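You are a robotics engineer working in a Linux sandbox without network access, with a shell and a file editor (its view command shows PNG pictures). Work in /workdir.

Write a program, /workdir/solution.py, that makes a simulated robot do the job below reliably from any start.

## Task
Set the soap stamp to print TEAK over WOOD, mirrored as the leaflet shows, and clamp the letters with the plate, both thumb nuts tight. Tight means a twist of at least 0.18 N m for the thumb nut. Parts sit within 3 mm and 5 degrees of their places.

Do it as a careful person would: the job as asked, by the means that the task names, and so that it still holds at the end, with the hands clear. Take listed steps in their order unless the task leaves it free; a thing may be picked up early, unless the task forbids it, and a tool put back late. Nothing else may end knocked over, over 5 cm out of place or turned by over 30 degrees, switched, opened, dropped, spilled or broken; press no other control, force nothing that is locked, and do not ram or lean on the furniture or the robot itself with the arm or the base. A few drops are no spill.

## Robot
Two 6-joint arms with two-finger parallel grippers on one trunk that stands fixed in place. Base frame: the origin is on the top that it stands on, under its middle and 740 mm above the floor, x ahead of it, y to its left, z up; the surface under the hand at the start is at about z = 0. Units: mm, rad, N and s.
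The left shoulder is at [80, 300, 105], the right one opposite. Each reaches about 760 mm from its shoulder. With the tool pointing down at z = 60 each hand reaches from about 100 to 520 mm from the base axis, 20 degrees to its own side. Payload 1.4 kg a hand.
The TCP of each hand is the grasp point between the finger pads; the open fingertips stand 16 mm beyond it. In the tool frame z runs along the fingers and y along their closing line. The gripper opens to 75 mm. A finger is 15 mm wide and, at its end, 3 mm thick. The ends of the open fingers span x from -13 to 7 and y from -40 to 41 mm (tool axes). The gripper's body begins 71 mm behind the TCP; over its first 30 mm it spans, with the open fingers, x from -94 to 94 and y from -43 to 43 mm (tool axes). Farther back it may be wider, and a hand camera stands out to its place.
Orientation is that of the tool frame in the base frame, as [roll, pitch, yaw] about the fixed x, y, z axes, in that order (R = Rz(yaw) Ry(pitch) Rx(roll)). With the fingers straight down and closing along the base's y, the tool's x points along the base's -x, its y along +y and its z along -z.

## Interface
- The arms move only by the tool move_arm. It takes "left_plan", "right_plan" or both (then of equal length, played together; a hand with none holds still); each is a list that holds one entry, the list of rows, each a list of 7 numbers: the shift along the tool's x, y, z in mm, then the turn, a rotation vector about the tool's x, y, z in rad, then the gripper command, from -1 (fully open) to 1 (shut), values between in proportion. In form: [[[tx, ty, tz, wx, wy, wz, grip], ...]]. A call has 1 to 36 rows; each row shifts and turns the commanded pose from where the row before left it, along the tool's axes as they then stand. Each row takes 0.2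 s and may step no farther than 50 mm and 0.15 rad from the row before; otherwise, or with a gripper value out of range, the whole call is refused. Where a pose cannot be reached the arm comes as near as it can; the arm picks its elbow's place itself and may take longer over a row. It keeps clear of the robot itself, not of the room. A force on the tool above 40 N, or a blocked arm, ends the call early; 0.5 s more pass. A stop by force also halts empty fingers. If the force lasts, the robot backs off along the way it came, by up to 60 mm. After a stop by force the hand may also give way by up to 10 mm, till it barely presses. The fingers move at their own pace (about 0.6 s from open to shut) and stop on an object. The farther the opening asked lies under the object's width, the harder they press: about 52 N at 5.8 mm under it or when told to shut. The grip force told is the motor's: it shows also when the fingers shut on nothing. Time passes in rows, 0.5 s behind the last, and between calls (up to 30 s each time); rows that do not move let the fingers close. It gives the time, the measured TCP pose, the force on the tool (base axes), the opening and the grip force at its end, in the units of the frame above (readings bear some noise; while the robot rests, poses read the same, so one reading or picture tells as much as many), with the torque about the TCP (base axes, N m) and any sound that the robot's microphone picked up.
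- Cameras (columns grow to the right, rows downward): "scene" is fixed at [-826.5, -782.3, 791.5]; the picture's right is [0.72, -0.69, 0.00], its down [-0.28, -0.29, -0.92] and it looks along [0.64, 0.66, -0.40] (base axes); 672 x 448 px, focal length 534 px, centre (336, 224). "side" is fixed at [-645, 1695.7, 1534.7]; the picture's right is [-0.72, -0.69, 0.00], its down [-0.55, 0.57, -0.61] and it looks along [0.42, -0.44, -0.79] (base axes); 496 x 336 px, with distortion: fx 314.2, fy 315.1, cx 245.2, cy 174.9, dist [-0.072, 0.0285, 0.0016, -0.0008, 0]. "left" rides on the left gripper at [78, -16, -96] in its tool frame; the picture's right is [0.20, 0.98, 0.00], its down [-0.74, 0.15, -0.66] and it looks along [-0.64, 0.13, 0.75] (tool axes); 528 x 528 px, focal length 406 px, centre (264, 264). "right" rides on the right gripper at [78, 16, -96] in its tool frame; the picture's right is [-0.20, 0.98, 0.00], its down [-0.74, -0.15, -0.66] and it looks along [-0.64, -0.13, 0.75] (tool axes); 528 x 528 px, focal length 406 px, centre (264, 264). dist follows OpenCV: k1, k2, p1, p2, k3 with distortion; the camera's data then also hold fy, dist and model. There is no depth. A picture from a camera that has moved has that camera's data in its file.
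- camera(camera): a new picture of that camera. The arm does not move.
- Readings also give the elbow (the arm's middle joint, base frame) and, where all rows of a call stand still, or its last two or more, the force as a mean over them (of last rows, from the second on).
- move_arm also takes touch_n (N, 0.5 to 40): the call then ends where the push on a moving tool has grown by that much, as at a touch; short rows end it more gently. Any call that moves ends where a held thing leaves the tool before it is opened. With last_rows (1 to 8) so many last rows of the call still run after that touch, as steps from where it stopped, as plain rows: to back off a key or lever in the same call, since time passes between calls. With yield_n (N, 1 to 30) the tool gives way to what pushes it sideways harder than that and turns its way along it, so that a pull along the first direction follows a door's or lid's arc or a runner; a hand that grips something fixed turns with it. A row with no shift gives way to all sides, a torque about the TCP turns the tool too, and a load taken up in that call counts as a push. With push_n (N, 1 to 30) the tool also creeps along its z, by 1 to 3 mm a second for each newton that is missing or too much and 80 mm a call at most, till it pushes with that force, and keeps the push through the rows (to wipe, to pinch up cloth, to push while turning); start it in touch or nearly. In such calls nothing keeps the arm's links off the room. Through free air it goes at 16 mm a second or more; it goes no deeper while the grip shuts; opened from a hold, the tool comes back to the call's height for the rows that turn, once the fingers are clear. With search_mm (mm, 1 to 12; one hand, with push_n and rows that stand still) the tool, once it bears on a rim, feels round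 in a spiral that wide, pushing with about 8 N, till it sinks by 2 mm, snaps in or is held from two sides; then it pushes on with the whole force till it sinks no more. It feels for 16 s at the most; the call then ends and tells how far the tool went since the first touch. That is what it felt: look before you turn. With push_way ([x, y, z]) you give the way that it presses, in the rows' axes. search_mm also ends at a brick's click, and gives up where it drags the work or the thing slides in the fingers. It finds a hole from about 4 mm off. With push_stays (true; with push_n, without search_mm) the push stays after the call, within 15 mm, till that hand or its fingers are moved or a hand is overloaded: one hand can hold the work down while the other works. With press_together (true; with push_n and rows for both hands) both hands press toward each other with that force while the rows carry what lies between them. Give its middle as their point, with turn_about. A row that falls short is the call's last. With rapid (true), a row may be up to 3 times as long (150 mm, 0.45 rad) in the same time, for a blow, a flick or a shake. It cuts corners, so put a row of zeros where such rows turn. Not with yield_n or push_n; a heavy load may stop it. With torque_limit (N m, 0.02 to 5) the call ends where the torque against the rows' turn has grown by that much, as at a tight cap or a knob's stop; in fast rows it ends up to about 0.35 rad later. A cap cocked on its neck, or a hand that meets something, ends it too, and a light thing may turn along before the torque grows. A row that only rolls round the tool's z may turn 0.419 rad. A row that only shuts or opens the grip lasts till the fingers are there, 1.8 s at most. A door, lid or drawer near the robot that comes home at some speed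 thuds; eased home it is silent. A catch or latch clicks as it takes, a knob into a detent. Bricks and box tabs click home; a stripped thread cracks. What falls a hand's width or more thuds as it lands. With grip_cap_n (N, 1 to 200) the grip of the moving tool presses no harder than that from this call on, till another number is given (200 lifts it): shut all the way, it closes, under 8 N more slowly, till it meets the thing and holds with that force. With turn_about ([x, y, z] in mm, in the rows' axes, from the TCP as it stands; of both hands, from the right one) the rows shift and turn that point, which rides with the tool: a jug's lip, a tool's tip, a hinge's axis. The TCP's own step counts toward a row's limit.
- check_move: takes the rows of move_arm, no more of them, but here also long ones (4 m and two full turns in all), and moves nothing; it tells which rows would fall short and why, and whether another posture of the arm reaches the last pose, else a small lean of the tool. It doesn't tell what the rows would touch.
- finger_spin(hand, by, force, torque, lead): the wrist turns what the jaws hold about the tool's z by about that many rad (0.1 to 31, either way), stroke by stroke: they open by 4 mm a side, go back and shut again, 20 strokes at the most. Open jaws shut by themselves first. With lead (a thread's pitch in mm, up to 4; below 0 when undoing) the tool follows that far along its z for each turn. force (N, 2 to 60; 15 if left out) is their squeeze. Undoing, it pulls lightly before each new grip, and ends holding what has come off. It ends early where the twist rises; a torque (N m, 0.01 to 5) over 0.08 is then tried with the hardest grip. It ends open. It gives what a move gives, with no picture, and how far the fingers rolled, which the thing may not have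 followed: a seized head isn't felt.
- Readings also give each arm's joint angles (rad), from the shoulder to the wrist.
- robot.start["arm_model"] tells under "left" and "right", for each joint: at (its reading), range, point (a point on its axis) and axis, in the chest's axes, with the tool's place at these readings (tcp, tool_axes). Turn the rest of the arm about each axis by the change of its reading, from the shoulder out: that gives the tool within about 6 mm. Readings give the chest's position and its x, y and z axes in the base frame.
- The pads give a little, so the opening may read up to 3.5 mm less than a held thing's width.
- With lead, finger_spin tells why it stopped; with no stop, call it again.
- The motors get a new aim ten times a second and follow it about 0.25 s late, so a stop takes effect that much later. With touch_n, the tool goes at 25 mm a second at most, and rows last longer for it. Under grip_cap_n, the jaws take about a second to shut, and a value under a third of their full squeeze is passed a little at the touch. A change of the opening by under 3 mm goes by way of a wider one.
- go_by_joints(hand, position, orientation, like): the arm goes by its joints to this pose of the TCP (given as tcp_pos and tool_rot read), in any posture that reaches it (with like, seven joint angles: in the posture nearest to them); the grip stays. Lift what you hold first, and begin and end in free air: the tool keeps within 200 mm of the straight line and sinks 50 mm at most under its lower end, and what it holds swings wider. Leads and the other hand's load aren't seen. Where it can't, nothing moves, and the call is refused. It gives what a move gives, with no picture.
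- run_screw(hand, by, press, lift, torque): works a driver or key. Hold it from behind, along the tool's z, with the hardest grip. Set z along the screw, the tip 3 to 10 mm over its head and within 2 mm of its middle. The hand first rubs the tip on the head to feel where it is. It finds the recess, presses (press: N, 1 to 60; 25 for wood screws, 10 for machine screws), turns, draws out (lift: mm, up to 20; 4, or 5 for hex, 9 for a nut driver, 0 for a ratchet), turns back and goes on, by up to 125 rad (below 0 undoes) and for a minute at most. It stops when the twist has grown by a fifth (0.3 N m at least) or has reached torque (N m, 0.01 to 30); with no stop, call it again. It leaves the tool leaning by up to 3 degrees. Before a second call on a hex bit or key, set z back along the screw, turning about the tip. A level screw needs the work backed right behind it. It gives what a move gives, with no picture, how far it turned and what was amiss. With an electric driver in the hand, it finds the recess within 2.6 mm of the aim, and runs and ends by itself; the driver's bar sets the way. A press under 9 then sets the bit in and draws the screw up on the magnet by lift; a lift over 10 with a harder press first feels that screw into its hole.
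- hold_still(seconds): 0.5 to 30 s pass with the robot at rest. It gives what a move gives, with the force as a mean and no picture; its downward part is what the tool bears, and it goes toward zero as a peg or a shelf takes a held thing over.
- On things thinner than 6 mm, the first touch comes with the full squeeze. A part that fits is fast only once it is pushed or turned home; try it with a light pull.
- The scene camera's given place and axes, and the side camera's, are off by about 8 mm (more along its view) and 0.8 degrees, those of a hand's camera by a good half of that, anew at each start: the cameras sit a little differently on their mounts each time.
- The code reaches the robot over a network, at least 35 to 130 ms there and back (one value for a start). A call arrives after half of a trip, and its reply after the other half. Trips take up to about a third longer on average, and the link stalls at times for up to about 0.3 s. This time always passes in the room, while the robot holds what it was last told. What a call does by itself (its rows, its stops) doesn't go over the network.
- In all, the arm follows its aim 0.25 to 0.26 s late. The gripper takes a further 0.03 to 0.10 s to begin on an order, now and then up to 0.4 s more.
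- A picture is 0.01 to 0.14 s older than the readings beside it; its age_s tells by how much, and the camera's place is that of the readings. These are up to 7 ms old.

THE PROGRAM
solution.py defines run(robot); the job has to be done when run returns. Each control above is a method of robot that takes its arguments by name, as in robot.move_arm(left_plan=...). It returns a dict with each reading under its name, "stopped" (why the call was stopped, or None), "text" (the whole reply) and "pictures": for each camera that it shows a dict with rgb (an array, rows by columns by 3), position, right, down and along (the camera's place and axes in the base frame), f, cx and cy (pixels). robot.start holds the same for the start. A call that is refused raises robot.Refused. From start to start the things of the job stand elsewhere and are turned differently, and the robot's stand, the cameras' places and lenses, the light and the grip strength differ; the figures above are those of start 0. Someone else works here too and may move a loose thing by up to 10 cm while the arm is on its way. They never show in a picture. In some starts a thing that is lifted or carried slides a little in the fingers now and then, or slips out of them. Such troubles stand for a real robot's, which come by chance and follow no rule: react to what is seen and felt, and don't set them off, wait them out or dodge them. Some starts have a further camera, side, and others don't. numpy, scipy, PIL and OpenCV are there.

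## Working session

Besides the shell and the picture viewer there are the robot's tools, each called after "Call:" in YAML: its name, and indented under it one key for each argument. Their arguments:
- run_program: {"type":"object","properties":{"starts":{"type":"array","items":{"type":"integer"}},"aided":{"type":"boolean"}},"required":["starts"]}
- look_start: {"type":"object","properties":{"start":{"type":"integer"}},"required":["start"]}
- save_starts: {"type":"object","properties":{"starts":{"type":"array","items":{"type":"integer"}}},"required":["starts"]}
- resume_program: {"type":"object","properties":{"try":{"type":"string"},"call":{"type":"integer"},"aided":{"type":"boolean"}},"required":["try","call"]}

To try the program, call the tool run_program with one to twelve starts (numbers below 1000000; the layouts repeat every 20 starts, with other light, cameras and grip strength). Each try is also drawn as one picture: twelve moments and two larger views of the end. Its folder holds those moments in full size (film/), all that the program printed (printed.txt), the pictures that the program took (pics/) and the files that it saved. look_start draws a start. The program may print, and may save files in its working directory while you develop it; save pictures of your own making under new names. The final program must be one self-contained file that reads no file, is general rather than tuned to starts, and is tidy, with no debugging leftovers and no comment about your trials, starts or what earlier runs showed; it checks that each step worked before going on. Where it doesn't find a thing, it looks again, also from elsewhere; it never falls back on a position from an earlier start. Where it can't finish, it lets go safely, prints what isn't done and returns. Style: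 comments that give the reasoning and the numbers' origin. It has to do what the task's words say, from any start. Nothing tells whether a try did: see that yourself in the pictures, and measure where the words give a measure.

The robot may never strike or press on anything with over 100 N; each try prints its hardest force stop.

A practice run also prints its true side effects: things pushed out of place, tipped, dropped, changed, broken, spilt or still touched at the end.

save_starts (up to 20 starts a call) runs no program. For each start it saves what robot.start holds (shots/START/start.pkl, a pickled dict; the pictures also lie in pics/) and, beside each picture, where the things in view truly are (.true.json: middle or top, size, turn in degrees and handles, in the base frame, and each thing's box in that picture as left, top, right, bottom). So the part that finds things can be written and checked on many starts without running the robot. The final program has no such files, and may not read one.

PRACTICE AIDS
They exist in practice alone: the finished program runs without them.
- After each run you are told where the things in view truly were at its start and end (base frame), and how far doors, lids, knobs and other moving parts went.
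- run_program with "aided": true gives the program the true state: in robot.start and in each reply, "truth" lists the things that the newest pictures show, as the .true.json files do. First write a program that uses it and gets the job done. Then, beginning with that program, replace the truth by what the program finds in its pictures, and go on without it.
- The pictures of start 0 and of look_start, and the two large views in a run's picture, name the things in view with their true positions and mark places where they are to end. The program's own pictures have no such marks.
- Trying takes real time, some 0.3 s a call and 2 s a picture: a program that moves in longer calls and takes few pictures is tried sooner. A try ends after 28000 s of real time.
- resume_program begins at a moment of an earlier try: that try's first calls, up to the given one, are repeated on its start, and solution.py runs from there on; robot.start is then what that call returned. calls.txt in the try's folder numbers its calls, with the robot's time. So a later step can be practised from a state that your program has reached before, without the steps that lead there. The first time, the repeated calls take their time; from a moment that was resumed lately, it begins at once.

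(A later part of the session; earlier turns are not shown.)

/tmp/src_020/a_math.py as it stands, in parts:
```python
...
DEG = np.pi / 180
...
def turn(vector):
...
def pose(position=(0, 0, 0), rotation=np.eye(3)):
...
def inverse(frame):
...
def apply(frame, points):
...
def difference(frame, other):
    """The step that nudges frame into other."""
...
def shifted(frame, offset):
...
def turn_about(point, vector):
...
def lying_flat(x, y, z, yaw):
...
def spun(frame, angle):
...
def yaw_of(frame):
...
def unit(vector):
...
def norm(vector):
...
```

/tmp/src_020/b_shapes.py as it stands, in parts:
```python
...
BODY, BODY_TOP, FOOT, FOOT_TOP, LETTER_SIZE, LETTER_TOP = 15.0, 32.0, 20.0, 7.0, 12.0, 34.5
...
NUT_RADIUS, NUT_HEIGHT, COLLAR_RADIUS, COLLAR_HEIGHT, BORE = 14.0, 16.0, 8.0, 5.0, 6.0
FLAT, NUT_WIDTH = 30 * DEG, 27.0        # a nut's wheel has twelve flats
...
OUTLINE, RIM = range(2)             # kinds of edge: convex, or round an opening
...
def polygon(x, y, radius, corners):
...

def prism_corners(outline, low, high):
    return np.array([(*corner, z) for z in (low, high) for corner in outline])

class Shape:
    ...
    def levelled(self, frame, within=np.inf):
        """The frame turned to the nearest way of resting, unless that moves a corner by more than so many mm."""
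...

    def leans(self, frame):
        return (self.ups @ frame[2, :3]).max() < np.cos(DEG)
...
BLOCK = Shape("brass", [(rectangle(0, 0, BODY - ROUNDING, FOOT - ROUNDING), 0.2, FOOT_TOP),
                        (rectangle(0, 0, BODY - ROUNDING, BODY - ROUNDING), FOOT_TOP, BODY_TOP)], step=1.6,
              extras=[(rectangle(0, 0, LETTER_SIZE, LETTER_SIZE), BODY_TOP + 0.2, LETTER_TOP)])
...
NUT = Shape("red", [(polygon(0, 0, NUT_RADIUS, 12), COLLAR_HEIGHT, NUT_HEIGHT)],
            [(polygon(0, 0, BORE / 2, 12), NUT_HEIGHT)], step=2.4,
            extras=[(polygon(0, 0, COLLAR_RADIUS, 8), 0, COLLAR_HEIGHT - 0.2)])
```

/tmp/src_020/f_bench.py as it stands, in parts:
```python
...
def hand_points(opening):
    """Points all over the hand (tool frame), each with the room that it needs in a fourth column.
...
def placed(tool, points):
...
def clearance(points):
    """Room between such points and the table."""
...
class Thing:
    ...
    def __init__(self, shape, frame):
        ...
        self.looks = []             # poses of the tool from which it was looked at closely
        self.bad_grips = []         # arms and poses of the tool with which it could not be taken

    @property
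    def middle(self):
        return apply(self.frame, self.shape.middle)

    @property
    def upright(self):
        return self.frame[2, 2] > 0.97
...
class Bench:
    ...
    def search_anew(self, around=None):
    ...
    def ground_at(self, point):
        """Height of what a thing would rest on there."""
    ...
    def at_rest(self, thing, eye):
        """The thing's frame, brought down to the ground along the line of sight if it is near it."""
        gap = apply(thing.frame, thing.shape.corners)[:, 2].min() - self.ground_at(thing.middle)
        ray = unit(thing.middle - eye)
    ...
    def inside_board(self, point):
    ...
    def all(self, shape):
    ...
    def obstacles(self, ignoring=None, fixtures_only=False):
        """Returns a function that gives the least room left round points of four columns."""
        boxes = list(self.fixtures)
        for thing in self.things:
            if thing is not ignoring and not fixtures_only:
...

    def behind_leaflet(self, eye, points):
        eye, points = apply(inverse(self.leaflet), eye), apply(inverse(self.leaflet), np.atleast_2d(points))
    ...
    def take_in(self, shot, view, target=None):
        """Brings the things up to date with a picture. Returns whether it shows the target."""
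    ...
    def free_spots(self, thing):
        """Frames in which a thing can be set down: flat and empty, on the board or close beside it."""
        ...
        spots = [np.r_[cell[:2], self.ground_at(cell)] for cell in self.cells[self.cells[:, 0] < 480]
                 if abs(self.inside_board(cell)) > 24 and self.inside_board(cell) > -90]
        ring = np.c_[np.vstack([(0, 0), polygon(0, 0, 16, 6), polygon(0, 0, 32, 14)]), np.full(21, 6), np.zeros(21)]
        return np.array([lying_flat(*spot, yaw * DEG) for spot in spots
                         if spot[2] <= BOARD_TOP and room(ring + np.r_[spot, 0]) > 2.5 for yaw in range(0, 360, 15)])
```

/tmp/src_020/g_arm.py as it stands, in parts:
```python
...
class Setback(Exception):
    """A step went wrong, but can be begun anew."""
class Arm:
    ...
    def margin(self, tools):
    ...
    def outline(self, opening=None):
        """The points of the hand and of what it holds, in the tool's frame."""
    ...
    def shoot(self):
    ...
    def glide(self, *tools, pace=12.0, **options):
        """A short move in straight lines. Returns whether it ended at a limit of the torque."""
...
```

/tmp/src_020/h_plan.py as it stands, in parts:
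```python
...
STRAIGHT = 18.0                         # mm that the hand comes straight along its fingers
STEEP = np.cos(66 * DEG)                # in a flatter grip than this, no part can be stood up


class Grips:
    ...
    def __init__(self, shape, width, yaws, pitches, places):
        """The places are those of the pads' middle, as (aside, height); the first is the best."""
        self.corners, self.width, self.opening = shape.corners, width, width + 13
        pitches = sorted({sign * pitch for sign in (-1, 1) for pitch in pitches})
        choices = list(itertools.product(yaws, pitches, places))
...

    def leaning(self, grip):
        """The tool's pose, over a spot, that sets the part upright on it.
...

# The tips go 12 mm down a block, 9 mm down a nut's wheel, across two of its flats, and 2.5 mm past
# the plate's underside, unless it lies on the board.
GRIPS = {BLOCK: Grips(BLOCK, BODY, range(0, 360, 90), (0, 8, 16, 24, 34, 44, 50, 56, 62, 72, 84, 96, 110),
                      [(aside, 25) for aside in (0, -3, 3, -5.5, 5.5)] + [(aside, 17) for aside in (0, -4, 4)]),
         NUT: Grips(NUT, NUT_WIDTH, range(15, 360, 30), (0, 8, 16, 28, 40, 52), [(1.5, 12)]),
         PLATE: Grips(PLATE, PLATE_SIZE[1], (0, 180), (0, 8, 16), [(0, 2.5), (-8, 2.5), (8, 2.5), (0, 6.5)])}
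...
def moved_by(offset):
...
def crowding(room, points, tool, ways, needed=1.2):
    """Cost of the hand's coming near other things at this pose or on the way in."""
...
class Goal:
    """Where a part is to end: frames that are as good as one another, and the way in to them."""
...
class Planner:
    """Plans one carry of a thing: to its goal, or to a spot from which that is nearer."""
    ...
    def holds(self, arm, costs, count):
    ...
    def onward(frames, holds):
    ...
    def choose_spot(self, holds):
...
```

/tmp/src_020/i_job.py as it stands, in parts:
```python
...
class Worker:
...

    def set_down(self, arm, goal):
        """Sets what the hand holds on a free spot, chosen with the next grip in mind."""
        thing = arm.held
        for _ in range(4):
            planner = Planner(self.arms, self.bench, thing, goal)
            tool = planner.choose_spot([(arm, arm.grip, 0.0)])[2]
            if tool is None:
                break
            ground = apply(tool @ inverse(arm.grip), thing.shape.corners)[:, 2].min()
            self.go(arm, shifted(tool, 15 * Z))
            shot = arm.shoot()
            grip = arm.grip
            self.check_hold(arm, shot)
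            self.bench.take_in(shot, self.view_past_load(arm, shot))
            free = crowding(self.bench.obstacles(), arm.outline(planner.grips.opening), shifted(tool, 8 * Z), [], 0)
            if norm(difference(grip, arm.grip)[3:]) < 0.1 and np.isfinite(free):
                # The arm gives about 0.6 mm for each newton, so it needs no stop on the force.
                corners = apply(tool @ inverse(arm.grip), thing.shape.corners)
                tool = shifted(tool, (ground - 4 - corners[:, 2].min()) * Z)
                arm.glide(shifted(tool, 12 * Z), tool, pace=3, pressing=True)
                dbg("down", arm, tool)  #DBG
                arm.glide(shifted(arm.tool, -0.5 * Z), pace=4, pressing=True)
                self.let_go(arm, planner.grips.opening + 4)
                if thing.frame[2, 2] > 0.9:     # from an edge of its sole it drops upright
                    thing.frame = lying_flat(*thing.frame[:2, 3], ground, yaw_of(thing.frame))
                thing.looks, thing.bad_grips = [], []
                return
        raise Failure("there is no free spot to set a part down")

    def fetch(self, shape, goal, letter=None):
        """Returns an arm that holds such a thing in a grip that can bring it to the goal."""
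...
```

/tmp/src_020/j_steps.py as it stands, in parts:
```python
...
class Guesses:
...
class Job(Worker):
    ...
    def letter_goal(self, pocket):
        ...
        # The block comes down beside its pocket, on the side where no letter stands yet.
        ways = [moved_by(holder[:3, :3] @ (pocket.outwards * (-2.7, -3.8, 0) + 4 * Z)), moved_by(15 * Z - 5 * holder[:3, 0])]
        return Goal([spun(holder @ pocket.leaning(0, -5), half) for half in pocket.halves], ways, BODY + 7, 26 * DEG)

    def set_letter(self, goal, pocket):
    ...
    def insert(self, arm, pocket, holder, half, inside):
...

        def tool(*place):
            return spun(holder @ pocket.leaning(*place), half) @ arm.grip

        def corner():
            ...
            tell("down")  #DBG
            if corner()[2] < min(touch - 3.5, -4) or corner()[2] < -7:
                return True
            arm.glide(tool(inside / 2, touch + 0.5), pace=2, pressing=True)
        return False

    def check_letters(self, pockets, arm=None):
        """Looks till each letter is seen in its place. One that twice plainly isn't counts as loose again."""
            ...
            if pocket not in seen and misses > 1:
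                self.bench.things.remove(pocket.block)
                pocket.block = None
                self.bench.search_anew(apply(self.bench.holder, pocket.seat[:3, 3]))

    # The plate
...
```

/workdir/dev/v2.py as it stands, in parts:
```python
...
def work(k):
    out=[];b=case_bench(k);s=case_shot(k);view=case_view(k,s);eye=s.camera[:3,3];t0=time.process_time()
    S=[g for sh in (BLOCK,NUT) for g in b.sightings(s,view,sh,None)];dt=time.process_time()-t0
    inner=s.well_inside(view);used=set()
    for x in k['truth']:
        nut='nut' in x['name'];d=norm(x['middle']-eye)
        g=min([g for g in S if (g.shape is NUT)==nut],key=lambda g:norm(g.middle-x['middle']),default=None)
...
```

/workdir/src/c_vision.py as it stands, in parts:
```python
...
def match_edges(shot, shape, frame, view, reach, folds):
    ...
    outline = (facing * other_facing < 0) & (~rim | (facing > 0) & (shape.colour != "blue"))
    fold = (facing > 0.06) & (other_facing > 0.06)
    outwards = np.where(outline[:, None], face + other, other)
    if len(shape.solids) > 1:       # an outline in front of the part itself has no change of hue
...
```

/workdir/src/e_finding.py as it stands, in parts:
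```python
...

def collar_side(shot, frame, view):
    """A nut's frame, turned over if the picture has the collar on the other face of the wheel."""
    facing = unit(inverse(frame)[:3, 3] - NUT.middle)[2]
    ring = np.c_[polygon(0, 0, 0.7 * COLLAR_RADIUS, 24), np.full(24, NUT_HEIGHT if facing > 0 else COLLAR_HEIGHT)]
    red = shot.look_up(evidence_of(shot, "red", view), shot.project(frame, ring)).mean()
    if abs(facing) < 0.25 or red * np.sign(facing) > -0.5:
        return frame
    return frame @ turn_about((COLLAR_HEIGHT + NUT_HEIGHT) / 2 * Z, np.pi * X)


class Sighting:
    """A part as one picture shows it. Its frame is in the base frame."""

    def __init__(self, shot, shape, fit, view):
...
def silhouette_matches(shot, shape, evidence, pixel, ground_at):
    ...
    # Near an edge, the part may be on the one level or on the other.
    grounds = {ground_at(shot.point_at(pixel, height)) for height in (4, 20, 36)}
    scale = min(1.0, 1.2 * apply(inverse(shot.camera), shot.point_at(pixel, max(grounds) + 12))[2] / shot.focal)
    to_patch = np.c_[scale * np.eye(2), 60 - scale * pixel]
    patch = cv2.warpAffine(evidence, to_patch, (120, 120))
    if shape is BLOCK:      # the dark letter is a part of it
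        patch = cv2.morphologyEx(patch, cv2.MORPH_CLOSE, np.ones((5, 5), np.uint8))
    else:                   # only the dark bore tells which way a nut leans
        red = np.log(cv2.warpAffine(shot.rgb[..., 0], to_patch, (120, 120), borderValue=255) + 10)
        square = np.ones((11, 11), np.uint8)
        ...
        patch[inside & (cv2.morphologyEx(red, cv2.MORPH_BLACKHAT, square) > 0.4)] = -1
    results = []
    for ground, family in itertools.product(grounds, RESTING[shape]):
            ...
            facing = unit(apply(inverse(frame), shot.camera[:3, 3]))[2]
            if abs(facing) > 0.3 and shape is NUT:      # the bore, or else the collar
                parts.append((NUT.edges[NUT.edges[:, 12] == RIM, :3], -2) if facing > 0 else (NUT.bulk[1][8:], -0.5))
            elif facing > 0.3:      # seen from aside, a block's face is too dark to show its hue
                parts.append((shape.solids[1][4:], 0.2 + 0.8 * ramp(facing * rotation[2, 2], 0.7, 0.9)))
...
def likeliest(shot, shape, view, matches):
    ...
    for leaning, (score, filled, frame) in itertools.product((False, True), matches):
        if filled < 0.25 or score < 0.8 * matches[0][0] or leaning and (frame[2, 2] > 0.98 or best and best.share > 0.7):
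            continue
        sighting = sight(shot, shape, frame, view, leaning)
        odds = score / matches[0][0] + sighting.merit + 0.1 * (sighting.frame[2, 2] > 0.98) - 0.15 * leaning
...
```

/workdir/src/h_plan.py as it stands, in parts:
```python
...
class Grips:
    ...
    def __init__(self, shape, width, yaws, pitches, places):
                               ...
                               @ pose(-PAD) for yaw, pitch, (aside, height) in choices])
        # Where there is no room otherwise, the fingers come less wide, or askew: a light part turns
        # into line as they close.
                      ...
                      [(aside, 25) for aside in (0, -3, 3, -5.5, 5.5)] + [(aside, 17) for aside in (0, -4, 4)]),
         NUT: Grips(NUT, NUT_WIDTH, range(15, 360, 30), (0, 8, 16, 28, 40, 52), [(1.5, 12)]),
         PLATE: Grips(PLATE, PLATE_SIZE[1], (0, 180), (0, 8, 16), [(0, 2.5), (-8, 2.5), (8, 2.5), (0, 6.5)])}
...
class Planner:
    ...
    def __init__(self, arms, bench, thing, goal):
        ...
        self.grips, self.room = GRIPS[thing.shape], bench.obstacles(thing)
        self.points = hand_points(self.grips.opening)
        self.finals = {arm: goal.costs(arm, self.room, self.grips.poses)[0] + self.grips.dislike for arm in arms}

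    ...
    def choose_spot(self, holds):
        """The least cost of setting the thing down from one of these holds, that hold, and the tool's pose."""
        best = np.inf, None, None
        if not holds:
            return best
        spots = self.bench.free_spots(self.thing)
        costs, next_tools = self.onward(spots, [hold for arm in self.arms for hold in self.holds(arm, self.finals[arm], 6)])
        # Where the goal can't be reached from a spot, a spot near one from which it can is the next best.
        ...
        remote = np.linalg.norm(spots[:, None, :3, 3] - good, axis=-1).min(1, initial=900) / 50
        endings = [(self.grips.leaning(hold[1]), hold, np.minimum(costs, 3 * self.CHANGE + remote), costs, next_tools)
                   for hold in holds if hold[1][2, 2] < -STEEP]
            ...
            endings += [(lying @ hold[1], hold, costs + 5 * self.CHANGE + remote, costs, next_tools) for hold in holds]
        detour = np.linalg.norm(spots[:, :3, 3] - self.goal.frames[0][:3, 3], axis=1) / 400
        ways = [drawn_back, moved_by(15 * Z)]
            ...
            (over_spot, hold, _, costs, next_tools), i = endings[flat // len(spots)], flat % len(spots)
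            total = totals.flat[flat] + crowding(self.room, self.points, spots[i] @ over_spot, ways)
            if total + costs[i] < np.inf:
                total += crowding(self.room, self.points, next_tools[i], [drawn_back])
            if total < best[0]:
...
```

View /workdir/pics/m.png

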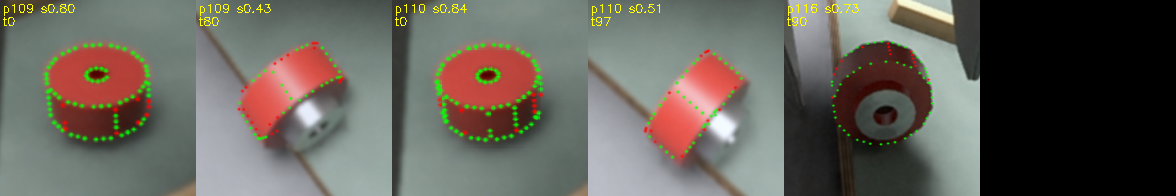

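```bash
cd /workdir && python3 - <<'EOF'
import sys;sys.argv=['x']
exec(open('/workdir/dev/vb.py').read())
T=[]
for run in ('020_start52','020_start53','020_start55','020_start57','020_start58','020_start40'):
    M=load_run(run);n=0
    for m in M[60:]:
        if m['held']: continue
        for c,f,l,ip in m['things']:
            if c=='red' and not ip and norm(f[:3,3]-m['camera'][:3,3])<175 and n<3:
                s=load_shot(m);T.append(tile(s,NUT,None,None,f"{run[-2:]} p{m['pic']}",apply(f,NUT.middle)));n+=1
mont([cv2.resize(t,(250,250)) for t in T[:18]],6)
EOF
```

```text
(no output)
```

View /workdir/pics/m.png

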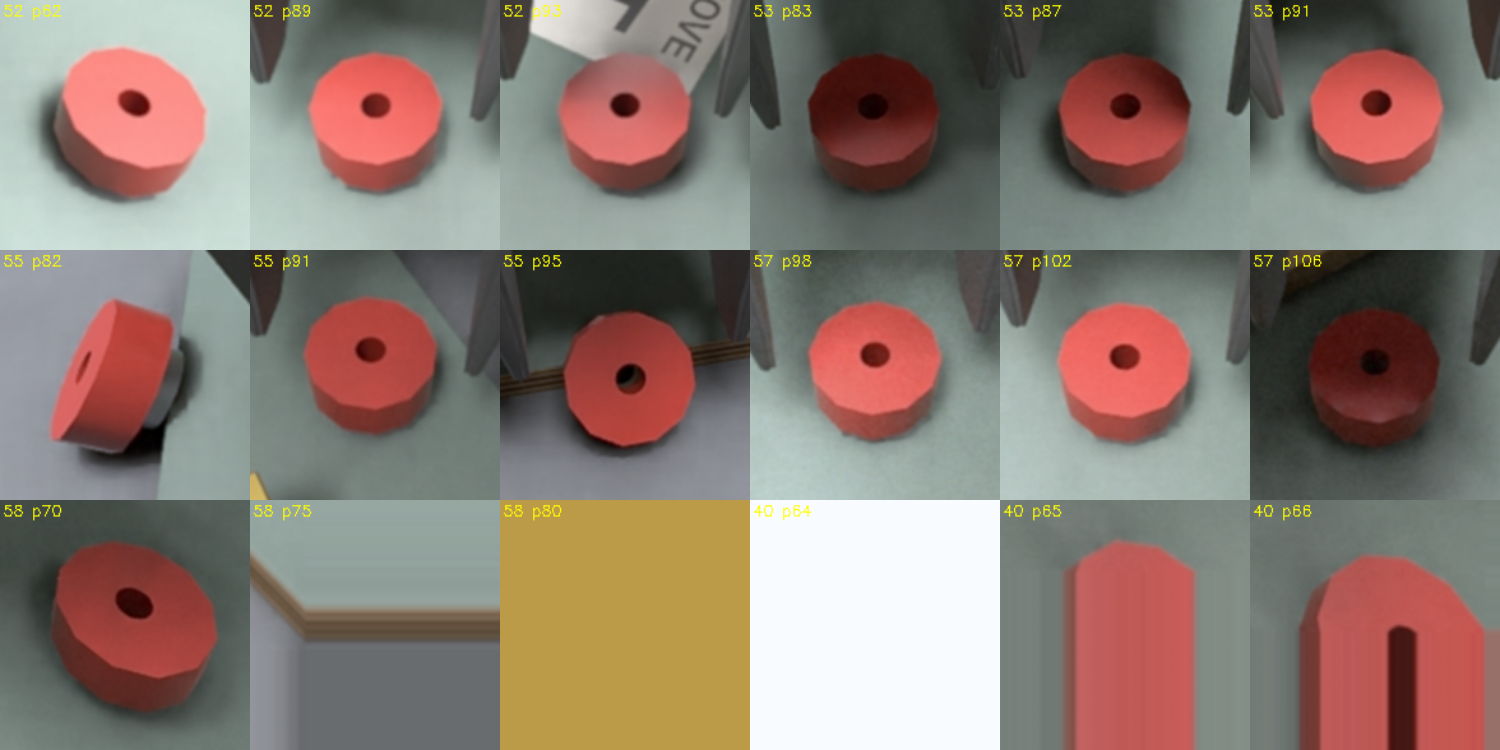

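```bash
cd /workdir && cat > /tmp/e3.py <<'EOF'
exec(open('/workdir/dev/ed.py').read())
sub('/workdir/src/c_vision.py','''    fold = (facing > 0.06) & (other_facing > 0.06)
''','''    fold = (facing > 0.06) & (other_facing > 0.06) & ((face * other).sum(1) < 0.7)      # blunt ones don't show
''')
sub('/workdir/src/e_finding.py','''    grounds = {ground_at(shot.point_at(pixel, height)) for height in (4, 20, 36)}
''','''    grounds = {ground_at(shot.point_at(pixel, height) + aside) for height in (4, 20, 36)
               for aside in 6 * np.array([X, -X, Y, -Y])}
''')
F='/workdir/src/f_bench.py'
between(F,'''        boxes = list(self.fixtures)
''','''    def behind_leaflet''','''        boxes = [(*box, False) for box in self.fixtures]
        for thing in self.things:
            if thing is not ignoring and not fixtures_only:
                solids = thing.shape.solids if thing.shape is BLOCK else [thing.shape.corners]
                # A loose thing that seems to have sunk into the ground was seen too low.
                sunk = 0 if thing.in_place else self.ground_at(thing.middle) - thing.lowest
                frame = shifted(thing.frame, max(sunk, 0) * Z)
                boxes += [(frame @ pose((solid.max(0) + solid.min(0)) / 2), np.ptp(solid, axis=0) / 2, 0.3, not thing.in_place)
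                          for solid in solids]
        frames, halves, paddings, loose = (np.array(column, float) for column in zip(*boxes))
        into = np.linalg.inv(frames)[:, :3]

        def room(points):
            middle = points[:, :3].mean(0)
            extent = np.linalg.norm(points[:, :3] - middle, axis=1).max() + points[:, 3].max() + 30
            near = (np.abs(into[..., :3] @ middle + into[..., 3]) - halves).max(1) - paddings < extent
            beyond = np.abs(into[near, :, :3] @ points[:, :3].T + into[near, :, 3:]) - halves[near, :, None]
            distance = np.linalg.norm(np.maximum(beyond, 0), axis=1) + np.minimum(beyond.max(1), 0) - paddings[near, None]
            # Under the hand's body a loose thing is out of the camera's sight, so it gets twice the room.
            distance -= loose[near, None] * np.minimum(points[:, 3], 5)
            return (np.minimum(distance.min(0, initial=np.inf), points[:, 2]) - points[:, 3]).min()

        return room

''')
sub(F,'''    @property
    def upright(self):''','''    @property
    def lowest(self):
        return apply(self.frame, self.shape.corners)[:, 2].min()

    @property
    def upright(self):''')
sub(F,"gap = apply(thing.frame, thing.shape.corners)[:, 2].min() - self.ground_at(thing.middle)","gap = thing.lowest - self.ground_at(thing.middle)")
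sub(F,'''        self.bad_grips = []         # arms and poses of the tool with which it could not be taken
''','''        self.bad_grips = []         # arms and poses of the tool with which it could not be taken
        self.bad_spots = []         # places where it could not be set down
''')
sub(F,'''                 if abs(self.inside_board(cell)) > 24 and self.inside_board(cell) > -90]
''','''                 if abs(self.inside_board(cell)) > 24 and self.inside_board(cell) > -90
                 and all(norm((cell - bad)[:2]) > 45 for bad in thing.bad_spots)]
''')

H='/workdir/src/h_plan.py'
sub(H,'''STEEP = np.cos(66 * DEG)                # in a flatter grip than this, no part can be stood up
''','')
sub(H,"        self.corners, self.width, self.opening = shape.corners, width, width + 13\n",
      "        self.shape, self.width, self.opening = shape, width, width + 13\n        self.points = hand_points(self.opening)\n")
between(H,"    def leaning(self, grip):","# The tips go 12 mm down",'''    def over_spot(self, grip, up=Z):
        """The tool's pose, over a spot, that lets the part come to rest with this side up.

        Tilted by over 40 degrees the hand's body would meet the ground. So the part may be let go
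        on an edge, leaning by up to 0.7 of the angle at which it would topple the other way.
        """
        rest = self.shape.resting(up)
        axis = unit(np.cross((rest @ grip)[:3, 2], -Z))
        sole = self.shape.solids[0][:len(self.shape.solids[0]) // 2] - self.shape.middle
        toppling = np.arctan2((sole @ np.cross(axis, Z)).max(), -sole[0, 2]) if up[2] > 0.9 else 24 * DEG
        lean = np.clip(np.arccos(np.clip(-grip[:3, 2] @ up, -1, 1)) - 38 * DEG, 0, 0.7 * toppling)
        return self.shape.resting(turn(axis * lean)[2] @ rest[:3, :3], like=pose(rotation=turn(axis * lean)) @ rest) @ grip

    def can_stand(self, grip):
        return clearance(placed(self.over_spot(grip), self.points)) > 1.2


''')
EOF
echo
```

```text
(no output)
```

```bash
cd /workdir && python3 - <<'EOF'
s=open('/tmp/e3.py').read()
i=s.index('between(H,"    def leaning(self, grip):"')
open('/tmp/e3.py','w').write(s[:i])
EOF
cat >> /tmp/e3.py <<'EOF'
between(H,"    def leaning(self, grip):","# The tips go 12 mm down",'''    def over_spot(self, grip, up=Z):
        """The tool's pose, over a spot, that lets the part come to rest with this side up.

        Tilted by over 40 degrees the hand's body would meet the ground. So the part may be let go
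        on an edge, leaning by up to 0.7 of the angle at which it would topple the other way.
        """
        shape, rest = self.shape, self.shape.resting(up)
        axis = unit(np.cross((rest @ grip)[:3, 2], -Z))
        sole = np.split(shape.solids[0], 2)[0] - shape.middle
        toppling = np.arctan2((sole @ np.cross(axis, Z)).max(), -sole[0, 2]) if up[2] > 0.9 else 24 * DEG
        lean = np.clip(np.arccos(np.clip(-grip[:3, 2] @ up, -1, 1)) - 38 * DEG, 0, 0.7 * toppling)
        return shape.grounded(pose(rotation=turn(axis * lean)) @ rest) @ grip

    def can_stand(self, grip):
        return grip[2, 2] < 0.2 and clearance(placed(self.over_spot(grip), self.points)) > 1.2


''')
sub(H,'''        # Where there is no room otherwise, the fingers come less wide''','''        self.standing = np.array([self.can_stand(grip) for grip in self.poses])
        # Where there is no room otherwise, the fingers come less wide''')
sub(H,'''(0, 8, 16, 28, 40, 52), [(1.5, 12)]),''','''(0, 8, 16, 28, 40, 52, 66, 78, 90, 110, 140, 150),
                    [(1.5, 12), (0, 6)]),''')
sub(H,'''        self.points = hand_points(self.grips.opening)
        self.finals''','''        self.finals''')
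between(H,"        endings = [(self.grips.leaning(hold[1])","        detour =",'''        endings = [(grips.over_spot(hold[1]), hold, np.minimum(costs, 3 * self.CHANGE + remote), costs, next_tools)
                   for hold in holds if grips.can_stand(hold[1])]
        if not (self.thing.upright and endings):
            # It may also be laid on its side, turned so that a slanting grip can stand it up.
            sides = [up for up in grips.shape.ups if abs(up[2]) < 0.3]
            nearest = [np.argmin(np.array(sides) @ grip[:3, 2]) for _, grip, _ in holds] if sides else []
            for i in set(nearest):
                lying = grips.shape.resting(sides[i])
                slanting = [0 if stands and clearance(placed(lying @ grip, grips.points)) > 2.5 else np.inf
                            for grip, stands in zip(grips.poses, grips.standing)] + grips.dislike
                costs, next_tools = self.onward(spots @ lying, [hold for arm in self.arms for hold in self.holds(arm, slanting, 4)])
                endings += [(grips.over_spot(hold[1], sides[i]), hold, costs + 5 * self.CHANGE + remote, costs, next_tools)
                            for hold, side in zip(holds, nearest) if side == i]
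''')
sub(H,'''        best = np.inf, None, None
        if not holds:
            return best
        spots = self.bench.free_spots(self.thing)
''','''        best, grips, spots = (np.inf, None, None), self.grips, self.bench.free_spots(self.thing)
        if not (holds and len(spots)):
            return best
''')
sub(H,"crowding(self.room, self.points, spots[i] @ over_spot, ways)","crowding(self.room, grips.points, spots[i] @ over_spot, ways)")
sub(H,"crowding(self.room, self.points, next_tools[i], [drawn_back])","crowding(self.room, grips.points, next_tools[i], [drawn_back])")
B='/workdir/src/b_shapes.py'
sub(B,'''    def leans(self, frame):''','''    def grounded(self, frame):
        return shifted(frame, -apply(frame, self.corners)[:, 2].min() * Z)

    def resting(self, up):
        """The frame in which it rests over the origin with this side up."""
        return self.grounded(pose(rotation=turn(unit(np.cross(up, Z)) * np.arccos(up[2]))) @ pose(-self.middle))

    def leans(self, frame):''')
I='/workdir/src/i_job.py'
between(I,"    def set_down(self, arm, goal):","    def fetch(",'''    def set_down(self, arm, goal):
        """Sets what the hand holds on a free spot, chosen with the next grip in mind."""
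        thing, opening = arm.held, GRIPS[arm.held.shape].opening
        for _ in range(4):
            tool = Planner(self.arms, self.bench, thing, goal).choose_spot([(arm, arm.grip, 0.0)])[2]
            if tool is None:
                break
            grip, spot = arm.grip, tool @ inverse(arm.grip)
            ground = apply(spot, thing.shape.corners)[:, 2].min()
            thing.bad_spots.append(spot[:3, 3])
            self.go(arm, shifted(tool, 15 * Z))
            shot = arm.shoot()
            self.check_hold(arm, shot)
            self.bench.take_in(shot, self.view_past_load(arm, shot))
            tool = shifted(tool, (ground - apply(tool @ inverse(arm.grip), thing.shape.corners)[:, 2].min()) * Z)
            free = crowding(self.bench.obstacles(), arm.outline(opening), shifted(tool, 4 * Z), [], 0)
            if norm(difference(grip, arm.grip)[3:]) < 0.1 and np.isfinite(free):
                # The arm gives about 0.6 mm for each newton, so it needs no stop on the force.
                arm.glide(shifted(tool, 8 * Z), shifted(tool, -4 * Z), pace=3, pressing=True)
                dbg("down", arm, tool)  #DBG
                arm.glide(shifted(arm.tool, -0.5 * Z), pace=4, pressing=True)
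                self.let_go(arm, opening + 4)
                # From an edge it drops onto a face.
                standing = lying_flat(*thing.frame[:2, 3], ground, yaw_of(thing.frame))
                thing.frame = standing if thing.frame[2, 2] > 0.5 else thing.shape.levelled(thing.frame)
                thing.looks, thing.bad_grips, thing.bad_spots = [], [], []
                return
        raise Setback("there is no free spot to set a part down")

''')
J='/workdir/src/j_steps.py'
sub(J,'''        ways = [moved_by(holder[:3, :3] @ (pocket.outwards * (-2.7, -3.8, 0) + 4 * Z)), moved_by(15 * Z - 5 * holder[:3, 0])]
        return Goal([spun(holder @ pocket.leaning(0, -5), half) for half in pocket.halves], ways, BODY + 7, 26 * DEG)
''','''        frame = holder @ pocket.leaning(0, -5)
        ways = [lambda tools: holder @ pocket.seat @ inverse(frame) @ tools,
                moved_by(holder[:3, :3] @ (pocket.outwards * (-2.7, -3.8, 0) + 4 * Z)), moved_by(15 * Z - 5 * holder[:3, 0])]
        return Goal([spun(frame, half) for half in pocket.halves], ways, BODY + 7, 26 * DEG)
''')
sub(J,'''        def tool(*place):
            return spun(holder @ pocket.leaning(*place), half) @ arm.grip
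''','''        def tool(inside, height, lean=pocket.LEAN):
            """The block is straightened only as far as the wrist gets."""
            tools = np.array([spun(holder @ pocket.leaning(inside, height, more), half) @ arm.grip
                              for more in np.linspace(lean, pocket.LEAN, 6)])
            return tools[np.argmax(arm.margin(tools) > 0.005)]
''')
sub(J,'''            if corner()[2] < min(touch - 3.5, -4) or corner()[2] < -7:
                return True
''','''            if corner()[2] < min(touch - 3.5, -4) or corner()[2] < -7:
                # Left leaning it could jam. The pocket's middle is 0.4 mm inside, and the arm trails.
                arm.glide(tool(0.9, corner()[2] - 2.5, 0), pace=1.5, pressing=True)
                tell("straight")  #DBG
                return True
''')
sub(J,'''                self.bench.things.remove(pocket.block)
                pocket.block = None
                self.bench.search_anew(apply(self.bench.holder, pocket.seat[:3, 3]))
''','''                block, pocket.block = pocket.block, None
                block.in_place, block.worth, block.looks, block.bad_grips = False, 0.0, [], []
                block.votes *= 0.9 * SURE / max(block.lead, SURE)       # it is to be read anew
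                self.bench.search_anew(block.middle)
''')
EOF
python3 /tmp/e3.py && ./build.sh dev && python3 dev/v4.py 020_start58:109 020_start58:110 020_start58:116 && (python3 dev/p1.py 1 0,1,2,3,4,5,6,7,8,9 > /tmp/p1a.txt & python3 dev/p1.py 1 10,11,12,13,14,15,16,17,18,19 > /tmp/p1b.txt; wait; cat /tmp/p1a.txt /tmp/p1b.txt)
```

```text
built 0.6 s
   true [221.0, -75.0, 23.0] -1.0 90
020_start58:109 share 0.97 inview 1.00 [289.8  60.5  16.3] axis [ 0. -0.  1.]
020_start58:109 share 0.47 inview 1.00 [223.8 -73.   13.2] axis [-0.    0.98  0.19]
   true [221.0, -75.0, 23.0] -1.0 90
020_start58:110 share 0.96 inview 1.00 [290.4  60.8  16.1] axis [-0. -0.  1.]
020_start58:110 share 0.43 inview 1.00 [224.9 -70.4  15. ] axis [ 0.06 -1.    0.  ]
   true [221.0, -75.0, 23.0] -1.0 90
020_start58:116 share 0.85 inview 1.00 [221.4 -74.3  22.9] axis [0.04 1.   0.  ]
0 T:r E~:rrl A:rl K:l W:r O:r O:l D? P:r n:l n:r 5s
1 T:rl E:l A:l K:l W:l O:r*l O:l D:rl P:l n:l n:r 4s
2 T:r E~:lrl A:r K:ll W:l O:r O:r D:r P:r n:l n:r 4s
3 T:r E:l A:r K:l W:l O:r O~:rr D:r P:r n:rl n:r 3s
4 T:rl E:l A:rl K:l W:l O:l O:r D:r P:l n:l n:l 3s
5 T:r E:ll A:rl K:l W:l O:r O:r D:r P:r n:l n:r 3s
6 T:r E:l A:l K:l W:r O:r O:r D:r P:r n:l n:r 2s
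7 T:r E:l A:r K:r W:l O:r O:l D:rr P:l n:l n:r 2s
8 T:l E:ll A:rl K:r W:l*rr O:r O:r D:r P:r n:l n~:rr 8s
9 T? E:l A:rl K:ll W:l O:lr O? D:r P:r n:l n:r 3s
10 T:r E? A:r K:l W:r O:rr O:lr D:r P:r n:r 2s
11 T:rl E:l A:rl K:l W? O:r O:ll D:l P:l n:l n:l 3s
12 T:rl E:l A:rl K? W:l O:l O:l D:l P:l n:l n:l 3s
13 T:r E:ll A:r K:l W:l O:r O:r D:r P:r n:l n:r 2s
14 T:r E:r A:r K:ll W:lr O~:rrr O:l D:rr P:r n:l n:r 8s
15 T:r E:ll A:r K:l W:lr O:r O:l D:r P:r n:l n~:lr 3s
16 T:r E:r A:r K:l W~:rr O:r O:l D:r P:r n:l n:r 2s
17 T:rl E? A:l K:l W:l O:r O:l D:rl P:l n:l n:r 3s
18 T~:rrl E:l A:l K:l W:l O:r O:l D:r P:l n:l n:r 4s
19 T:r E:ll A:l K:l W~:ll O:r O:l D:l P:l n:l n:r 3s
```

```bash
cd /workdir && python3 - <<'EOF'
import sys;sys.argv=['x']
exec(open('/workdir/dev/vb.py').read())
T=[]
for pic in (109,110):
    j,arm,m=job_of('020_start58',pic);s=load_shot(m);view=s.open_view()
    p=np.array([221.3,-74.6,22.5]);ev=evidence_of(s,'red',view)
    M=silhouette_matches(s,NUT,ev,s.pixel_of(p),j.bench.ground_at)
    for sc,fi,f in M[:6]:
        g=sight(s,NUT,f,view)
        print(pic,round(sc),round(fi,2),apply(f,NUT.middle).round(1),f[:3,2].round(2),'->','%.2f'%g.share,g.middle.round(1),g.frame[:3,2].round(2))
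    R=turn(-np.pi/2*X)@turn(FLAT/2*Z);f=pose(p-R@NUT.middle,R);g=sight(s,NUT,f,view);print('true','%.2f'%g.share,g.middle,g.frame[:3,2])
    T.append(cv2.resize(tile(s,NUT,g.frame,view,'',g.middle),(400,400)))
    im=cv2.resize(np.uint8((ev+1)*127),None,fx=2,fy=2);h=int(406*56/norm(p-s.camera[:3,3]));T.append(cv2.resize(cropat(im,s.pixel_of(p),h,2),(400,400)))
mont(T,4)
EOF
```

```text
109 263 0.43 [224.2 -72.8  13.2] [0.   0.87 0.5 ] -> 0.44 [223.7 -72.9  13.5] [0.01 0.98 0.21]
109 244 0.34 [223.5 -67.9  13.5] [ 0. -1.  0.] -> 0.55 [222.3 -77.4  18.7] [0.04 1.   0.  ]
109 221 0.33 [221.5 -75.7  22.2] [0.   0.87 0.5 ] -> 0.46 [222.4 -74.2  18.4] [0.01 0.97 0.23]
109 180 0.23 [221.4 -70.3  22.5] [ 0. -1.  0.] -> 0.62 [221.3 -78.2  21.9] [ 0.04  1.   -0.  ]
109 88 0.11 [225.  -67.6  11.1] [0.   0.64 0.77] -> 0.32 [224.5 -69.7   9.7] [-0.03  0.9   0.42]
109 43 0.05 [224.4 -71.2  10.2] [-0.17 -0.3   0.94] -> 0.29 [223.7 -75.   11.6] [-0.11 -0.34  0.94]
true 0.81 [221.38 -78.25  21.75] [ 0.04  1.   -0.  ]
110 243 0.4 [225.9 -75.3  13.5] [0. 1. 0.] -> 0.61 [224.3 -76.4  16.2] [-0.02  1.   -0.  ]
110 188 0.28 [222.1 -72.9  22.5] [ 0. -1.  0.] -> 0.51 [222.8 -71.6  20.1] [ 0.05 -1.    0.  ]
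110 186 0.27 [225.5 -74.6  13.2] [0.   0.87 0.5 ] -> 0.46 [225.1 -74.2  14.4] [-0.07  0.96  0.26]
110 134 0.17 [222.4 -76.9  22.2] [0.   0.87 0.5 ] -> 0.60 [223.  -75.1  19.8] [-0.09  0.97  0.23]
110 51 0.06 [225.6 -74.8  11.1] [0.   0.64 0.77] -> 0.45 [224.3 -76.9  15.7] [-0.15  0.87  0.47]
110 20 0.02 [226.1 -73.4  10.2] [-0.17 -0.3   0.94] -> 0.23 [226.6 -77.1   8.3] [-0.12 -0.24  0.96]
true 0.79 [221.79 -78.29  21.94] [0.03 1.   0.  ]
```

View /workdir/pics/m.png

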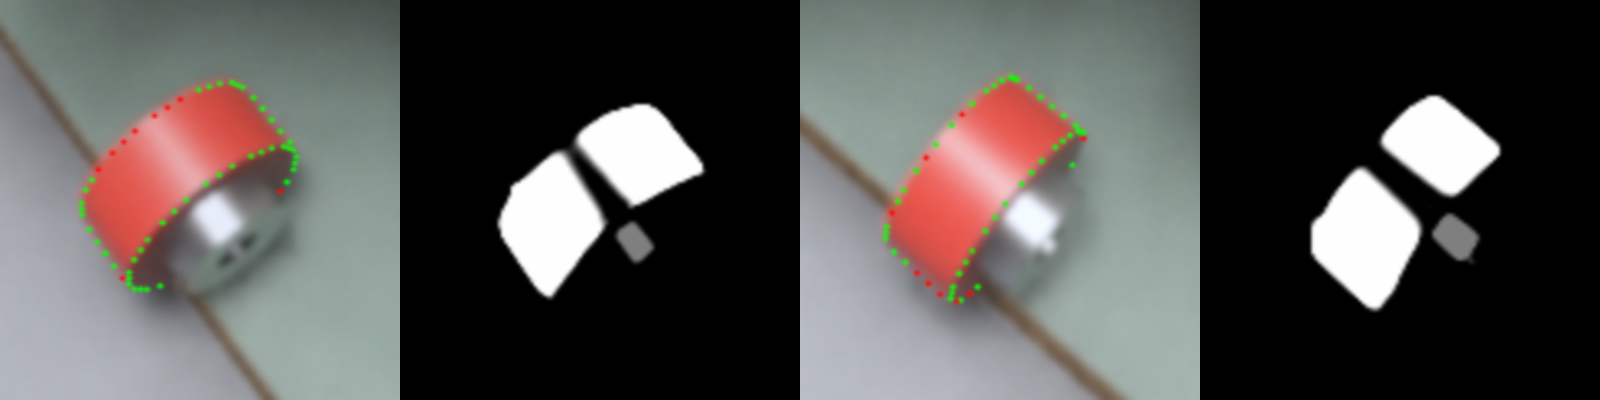

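```bash
cd /workdir && python3 dev/vb.py build '020_*' && python3 dev/v2.py 4 && cat > /tmp/e4.py <<'EOF'
exec(open('/workdir/dev/ed.py').read())
E='/workdir/src/e_finding.py'
between(E,"    if shape is BLOCK:      # the dark letter is a part of it","        red = np.log",'''    # A block's dark letter and a nut's highlight are parts of them.
    patch = cv2.morphologyEx(patch, cv2.MORPH_CLOSE, np.ones((5, 5) if shape is BLOCK else (7, 7), np.uint8))
    if shape is NUT:        # only the dark bore tells which way it leans
''')
sub(E,'''        if filled < 0.25 or score < 0.8 * matches[0][0] or leaning and (frame[2, 2] > 0.98 or best and best.share > 0.7):
            continue
''','''        good = best is not None and best.share > 0.7
        if filled < 0.25 or score < (0.8 if good else 0.65) * matches[0][0] or leaning and (good or frame[2, 2] > 0.98):
            continue
''')
EOF
python3 /tmp/e4.py;python3 dev/v4.py 020_start58:109 020_start58:110 020_start58:116; python3 dev/v2.py 4
```

```text
1461 4415
stand 252 missed 6 tilt>8 0 tilt>30 0
lie 17 missed 3 tilt>8 0 tilt>30 0
lean 0 missed 0 tilt>8 0 tilt>30 0
nut 74 missed 2 tilt>8 0 tilt>30 0
ghost 1 missed 0 tilt>8 0 tilt>30 0
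cpu 0.8667559944563958
   true [221.0, -75.0, 23.0] -1.0 90
020_start58:109 share 0.97 inview 1.00 [289.8  60.5  16.3] axis [ 0. -0.  1.]
020_start58:109 share 0.74 inview 1.00 [222.3 -77.3  18.8] axis [ 0.04  1.   -0.  ]
   true [221.0, -75.0, 23.0] -1.0 90
020_start58:110 share 0.79 inview 1.00 [221.8 -78.3  22. ] axis [0.03 1.   0.  ]
020_start58:110 share 0.96 inview 1.00 [290.4  60.8  16.1] axis [-0. -0.  1.]
   true [221.0, -75.0, 23.0] -1.0 90
020_start58:116 share 0.45 inview 1.00 [227.9 -59.3  13.1] axis [-0.01 -0.45  0.89]
stand 252 missed 5 tilt>8 0 tilt>30 0
lie 17 missed 3 tilt>8 0 tilt>30 0
lean 0 missed 0 tilt>8 0 tilt>30 0
nut 74 missed 2 tilt>8 0 tilt>30 0
ghost 1 missed 0 tilt>8 0 tilt>30 0
cpu 0.8731695229447675
```

View /workdir/pics/m.png

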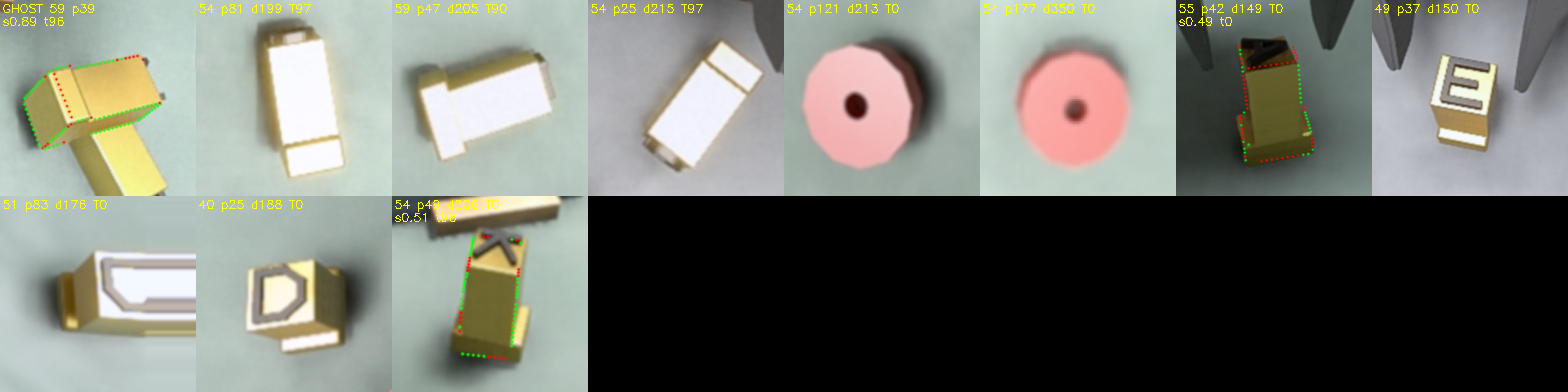

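```bash
cd /workdir && python3 - <<'EOF'
import sys;sys.argv=['x']
exec(open('/workdir/dev/vb.py').read())
T=[]
for pic in (116,):
    j,arm,m=job_of('020_start58',pic);s=load_shot(m);view=s.open_view()
    p=np.array([221.3,-74.6,22.5]);ev=evidence_of(s,'red',view)
    depth = cv2.distanceTransform(np.uint8(cv2.GaussianBlur(ev, (0, 0), 1) > 0.3), cv2.DIST_L2, 3)
    _, radius, _, pixel = cv2.minMaxLoc(depth);print(pixel,s.pixel_of(p))
    M=silhouette_matches(s,NUT,ev,np.array(pixel,float),j.bench.ground_at)
    for sc,fi,f in M[:8]:
        g=sight(s,NUT,f,view)
        print(pic,round(sc),round(fi,2),apply(f,NUT.middle).round(1),f[:3,2].round(2),'->','%.2f'%g.share,g.middle.round(1),g.frame[:3,2].round(2))
    R=turn(-np.pi/2*X)@turn(FLAT/2*Z);f=pose(p-R@NUT.middle,R);g=sight(s,NUT,f,view);print('true','%.2f'%g.share,g.middle,g.frame[:3,2])
    T.append(cv2.resize(tile(s,NUT,g.frame,view,'',g.middle),(400,400)))
    im=cv2.resize(np.uint8((ev+1)*127),None,fx=2,fy=2);h=int(406*56/norm(p-s.camera[:3,3]));T.append(cv2.resize(cropat(im,s.pixel_of(p),h,2),(400,400)))
mont(T,4)
EOF
```

```text
(266, 218) [273.99 194.12]
116 601 0.57 [222.1 -71.8  20.1] [ 0.   -0.64  0.77] -> 0.61 [220.4 -71.7  22.1] [ 0.01 -0.7   0.71]
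116 595 0.52 [222.8 -70.9  22.5] [-0.34 -0.94  0.  ] -> 0.81 [221.4 -69.8  23.1] [-0.04 -1.   -0.  ]
116 592 0.53 [220.  -74.3  22.2] [ 0.   -0.87  0.5 ] -> 0.58 [220.3 -71.8  22.2] [ 0.03 -0.71  0.7 ]
116 507 0.56 [226.8 -60.5  13.2] [ 0.   -0.87  0.5 ] -> 0.57 [220.9 -70.6  21.5] [ 0.   -0.71  0.7 ]
116 505 0.7 [229.5 -59.8  13.5] [0. 1. 0.] -> 0.42 [229.  -62.5  14. ] [-0.17  0.99  0.  ]
116 486 0.5 [222.6 -71.6  19.2] [ 0.   -0.34  0.94] -> 0.45 [221.1 -71.2  21.2] [ 0.11 -0.44  0.89]
116 473 0.54 [230.  -57.7  11.1] [-0.32 -0.56  0.77] -> 0.34 [227.9 -58.9  12.3] [-0.19 -0.65  0.74]
116 378 0.48 [227.5 -59.   10.2] [ 0.   -0.34  0.94] -> 0.42 [227.6 -60.1  13.3] [-0.01 -0.42  0.91]
true 0.87 [221.18 -74.82  23.16] [0.04 1.   0.  ]
```

View /workdir/pics/m.png

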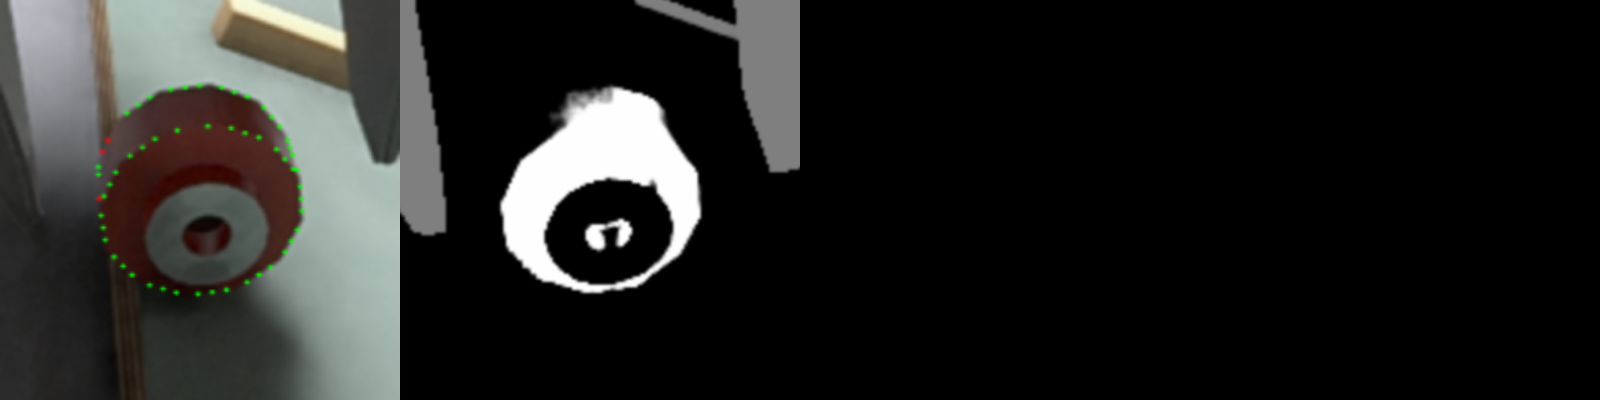

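```bash
cd /workdir && cat > /tmp/e5.py <<'EOF'
exec(open('/workdir/dev/ed.py').read())
E='/workdir/src/e_finding.py'
between(E,"    # A block's dark letter and a nut's highlight","    results = []",'''    # A block's dark letter, and a nut's collar and highlight, are parts of them.
    patch = cv2.morphologyEx(patch, cv2.MORPH_CLOSE, np.ones((5, 5) if shape is BLOCK else (15, 15), np.uint8))
    if shape is NUT:        # only the dark bore tells which way it leans
        red = np.log(cv2.warpAffine(shot.rgb[..., 0], to_patch, (120, 120), borderValue=255) + 10)
        square = np.ones((11, 11), np.uint8)
        patch[(cv2.erode(patch, square) > 0) & (cv2.morphologyEx(red, cv2.MORPH_BLACKHAT, square) > 0.4)] = -1
''')
sub(E,'''            if abs(facing) > 0.3 and shape is NUT:      # the bore, or else the collar
                parts.append((NUT.edges[NUT.edges[:, 12] == RIM, :3], -2) if facing > 0 else (NUT.bulk[1][8:], -0.5))
''','''            if abs(facing) > 0.3 and shape is NUT:
                parts.append((circle(BORE / 2, NUT_HEIGHT * (facing > 0)), -2))
''')
between(E,"def collar_side(","class Sighting",'''def collar_side(shot, frame, view):
    """A nut's frame, turned over if the picture has the grey collar on the wheel's other face."""
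    over = frame @ turn_about((COLLAR_HEIGHT + NUT_HEIGHT) / 2 * Z, np.pi * X)
    facing = unit(inverse(frame)[:3, 3] - NUT.middle)[2]
    plain, collared = (frame, over) if facing > 0 else (over, frame)
    rings = [shot.project(collared, ring) for ring in (circle(0.7 * COLLAR_RADIUS, 0), circle(12, COLLAR_HEIGHT))]
    collar, wheel = (np.median(shot.look_up(shot.channel("red"), ring)) for ring in rings)
    if abs(facing) < 0.4 or wheel < 0.12 or shot.look_up(view, rings[0]).mean() < 0.8:
        return frame
    return collared if collar < 0.3 * wheel else plain


''')
sub('/workdir/src/b_shapes.py','''def prism_corners(''','''def circle(radius, z):
    return np.c_[polygon(0, 0, radius, 24), np.full(24, z)]


def prism_corners(''')
EOF
python3 /tmp/e5.py;python3 dev/v4.py 020_start58:109 020_start58:110 020_start58:116; sed -i 's/^C=\[k for i,k in enumerate(C) if k\[.truth.\] and (i%step==0 or any(20<t\[.tilt.\]<85 for t in k\[.truth.\]))\]/C=[k for i,k in enumerate(C) if k["truth"] and (i%step==0 or any(20<t["tilt"]<85 for t in k["truth"]))];SH=(NUT,) if "N" in sys.argv else (BLOCK,NUT)/; s/for sh in (BLOCK,NUT) for g in/for sh in SH for g in/' dev/v2.py; sed -i "s/        nut='nut' in x\['name'\];d=/        nut='nut' in x['name']\n        if not nut and BLOCK not in SH: continue\n        d=/" dev/v2.py; python3 dev/v2.py 1 N
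```

```text
   true [221.0, -75.0, 23.0] -1.0 90
020_start58:109 share 0.97 inview 1.00 [289.8  60.5  16.3] axis [ 0. -0.  1.]
020_start58:109 share 0.74 inview 1.00 [222.3 -77.3  18.8] axis [ 0.04  1.   -0.  ]
   true [221.0, -75.0, 23.0] -1.0 90
020_start58:110 share 0.79 inview 1.00 [221.8 -78.3  22. ] axis [0.03 1.   0.  ]
020_start58:110 share 0.96 inview 1.00 [290.5  60.9  16. ] axis [-0. -0.  1.]
   true [221.0, -75.0, 23.0] -1.0 90
020_start58:116 share 0.87 inview 1.00 [221.4 -74.3  22.9] axis [0.04 1.   0.  ]
stand 0 missed 0 tilt>8 0 tilt>30 0
lie 0 missed 0 tilt>8 0 tilt>30 0
lean 0 missed 0 tilt>8 0 tilt>30 0
nut 261 missed 6 tilt>8 0 tilt>30 0
ghost 0 missed 0 tilt>8 0 tilt>30 0
cpu 0.20977395908429128
```

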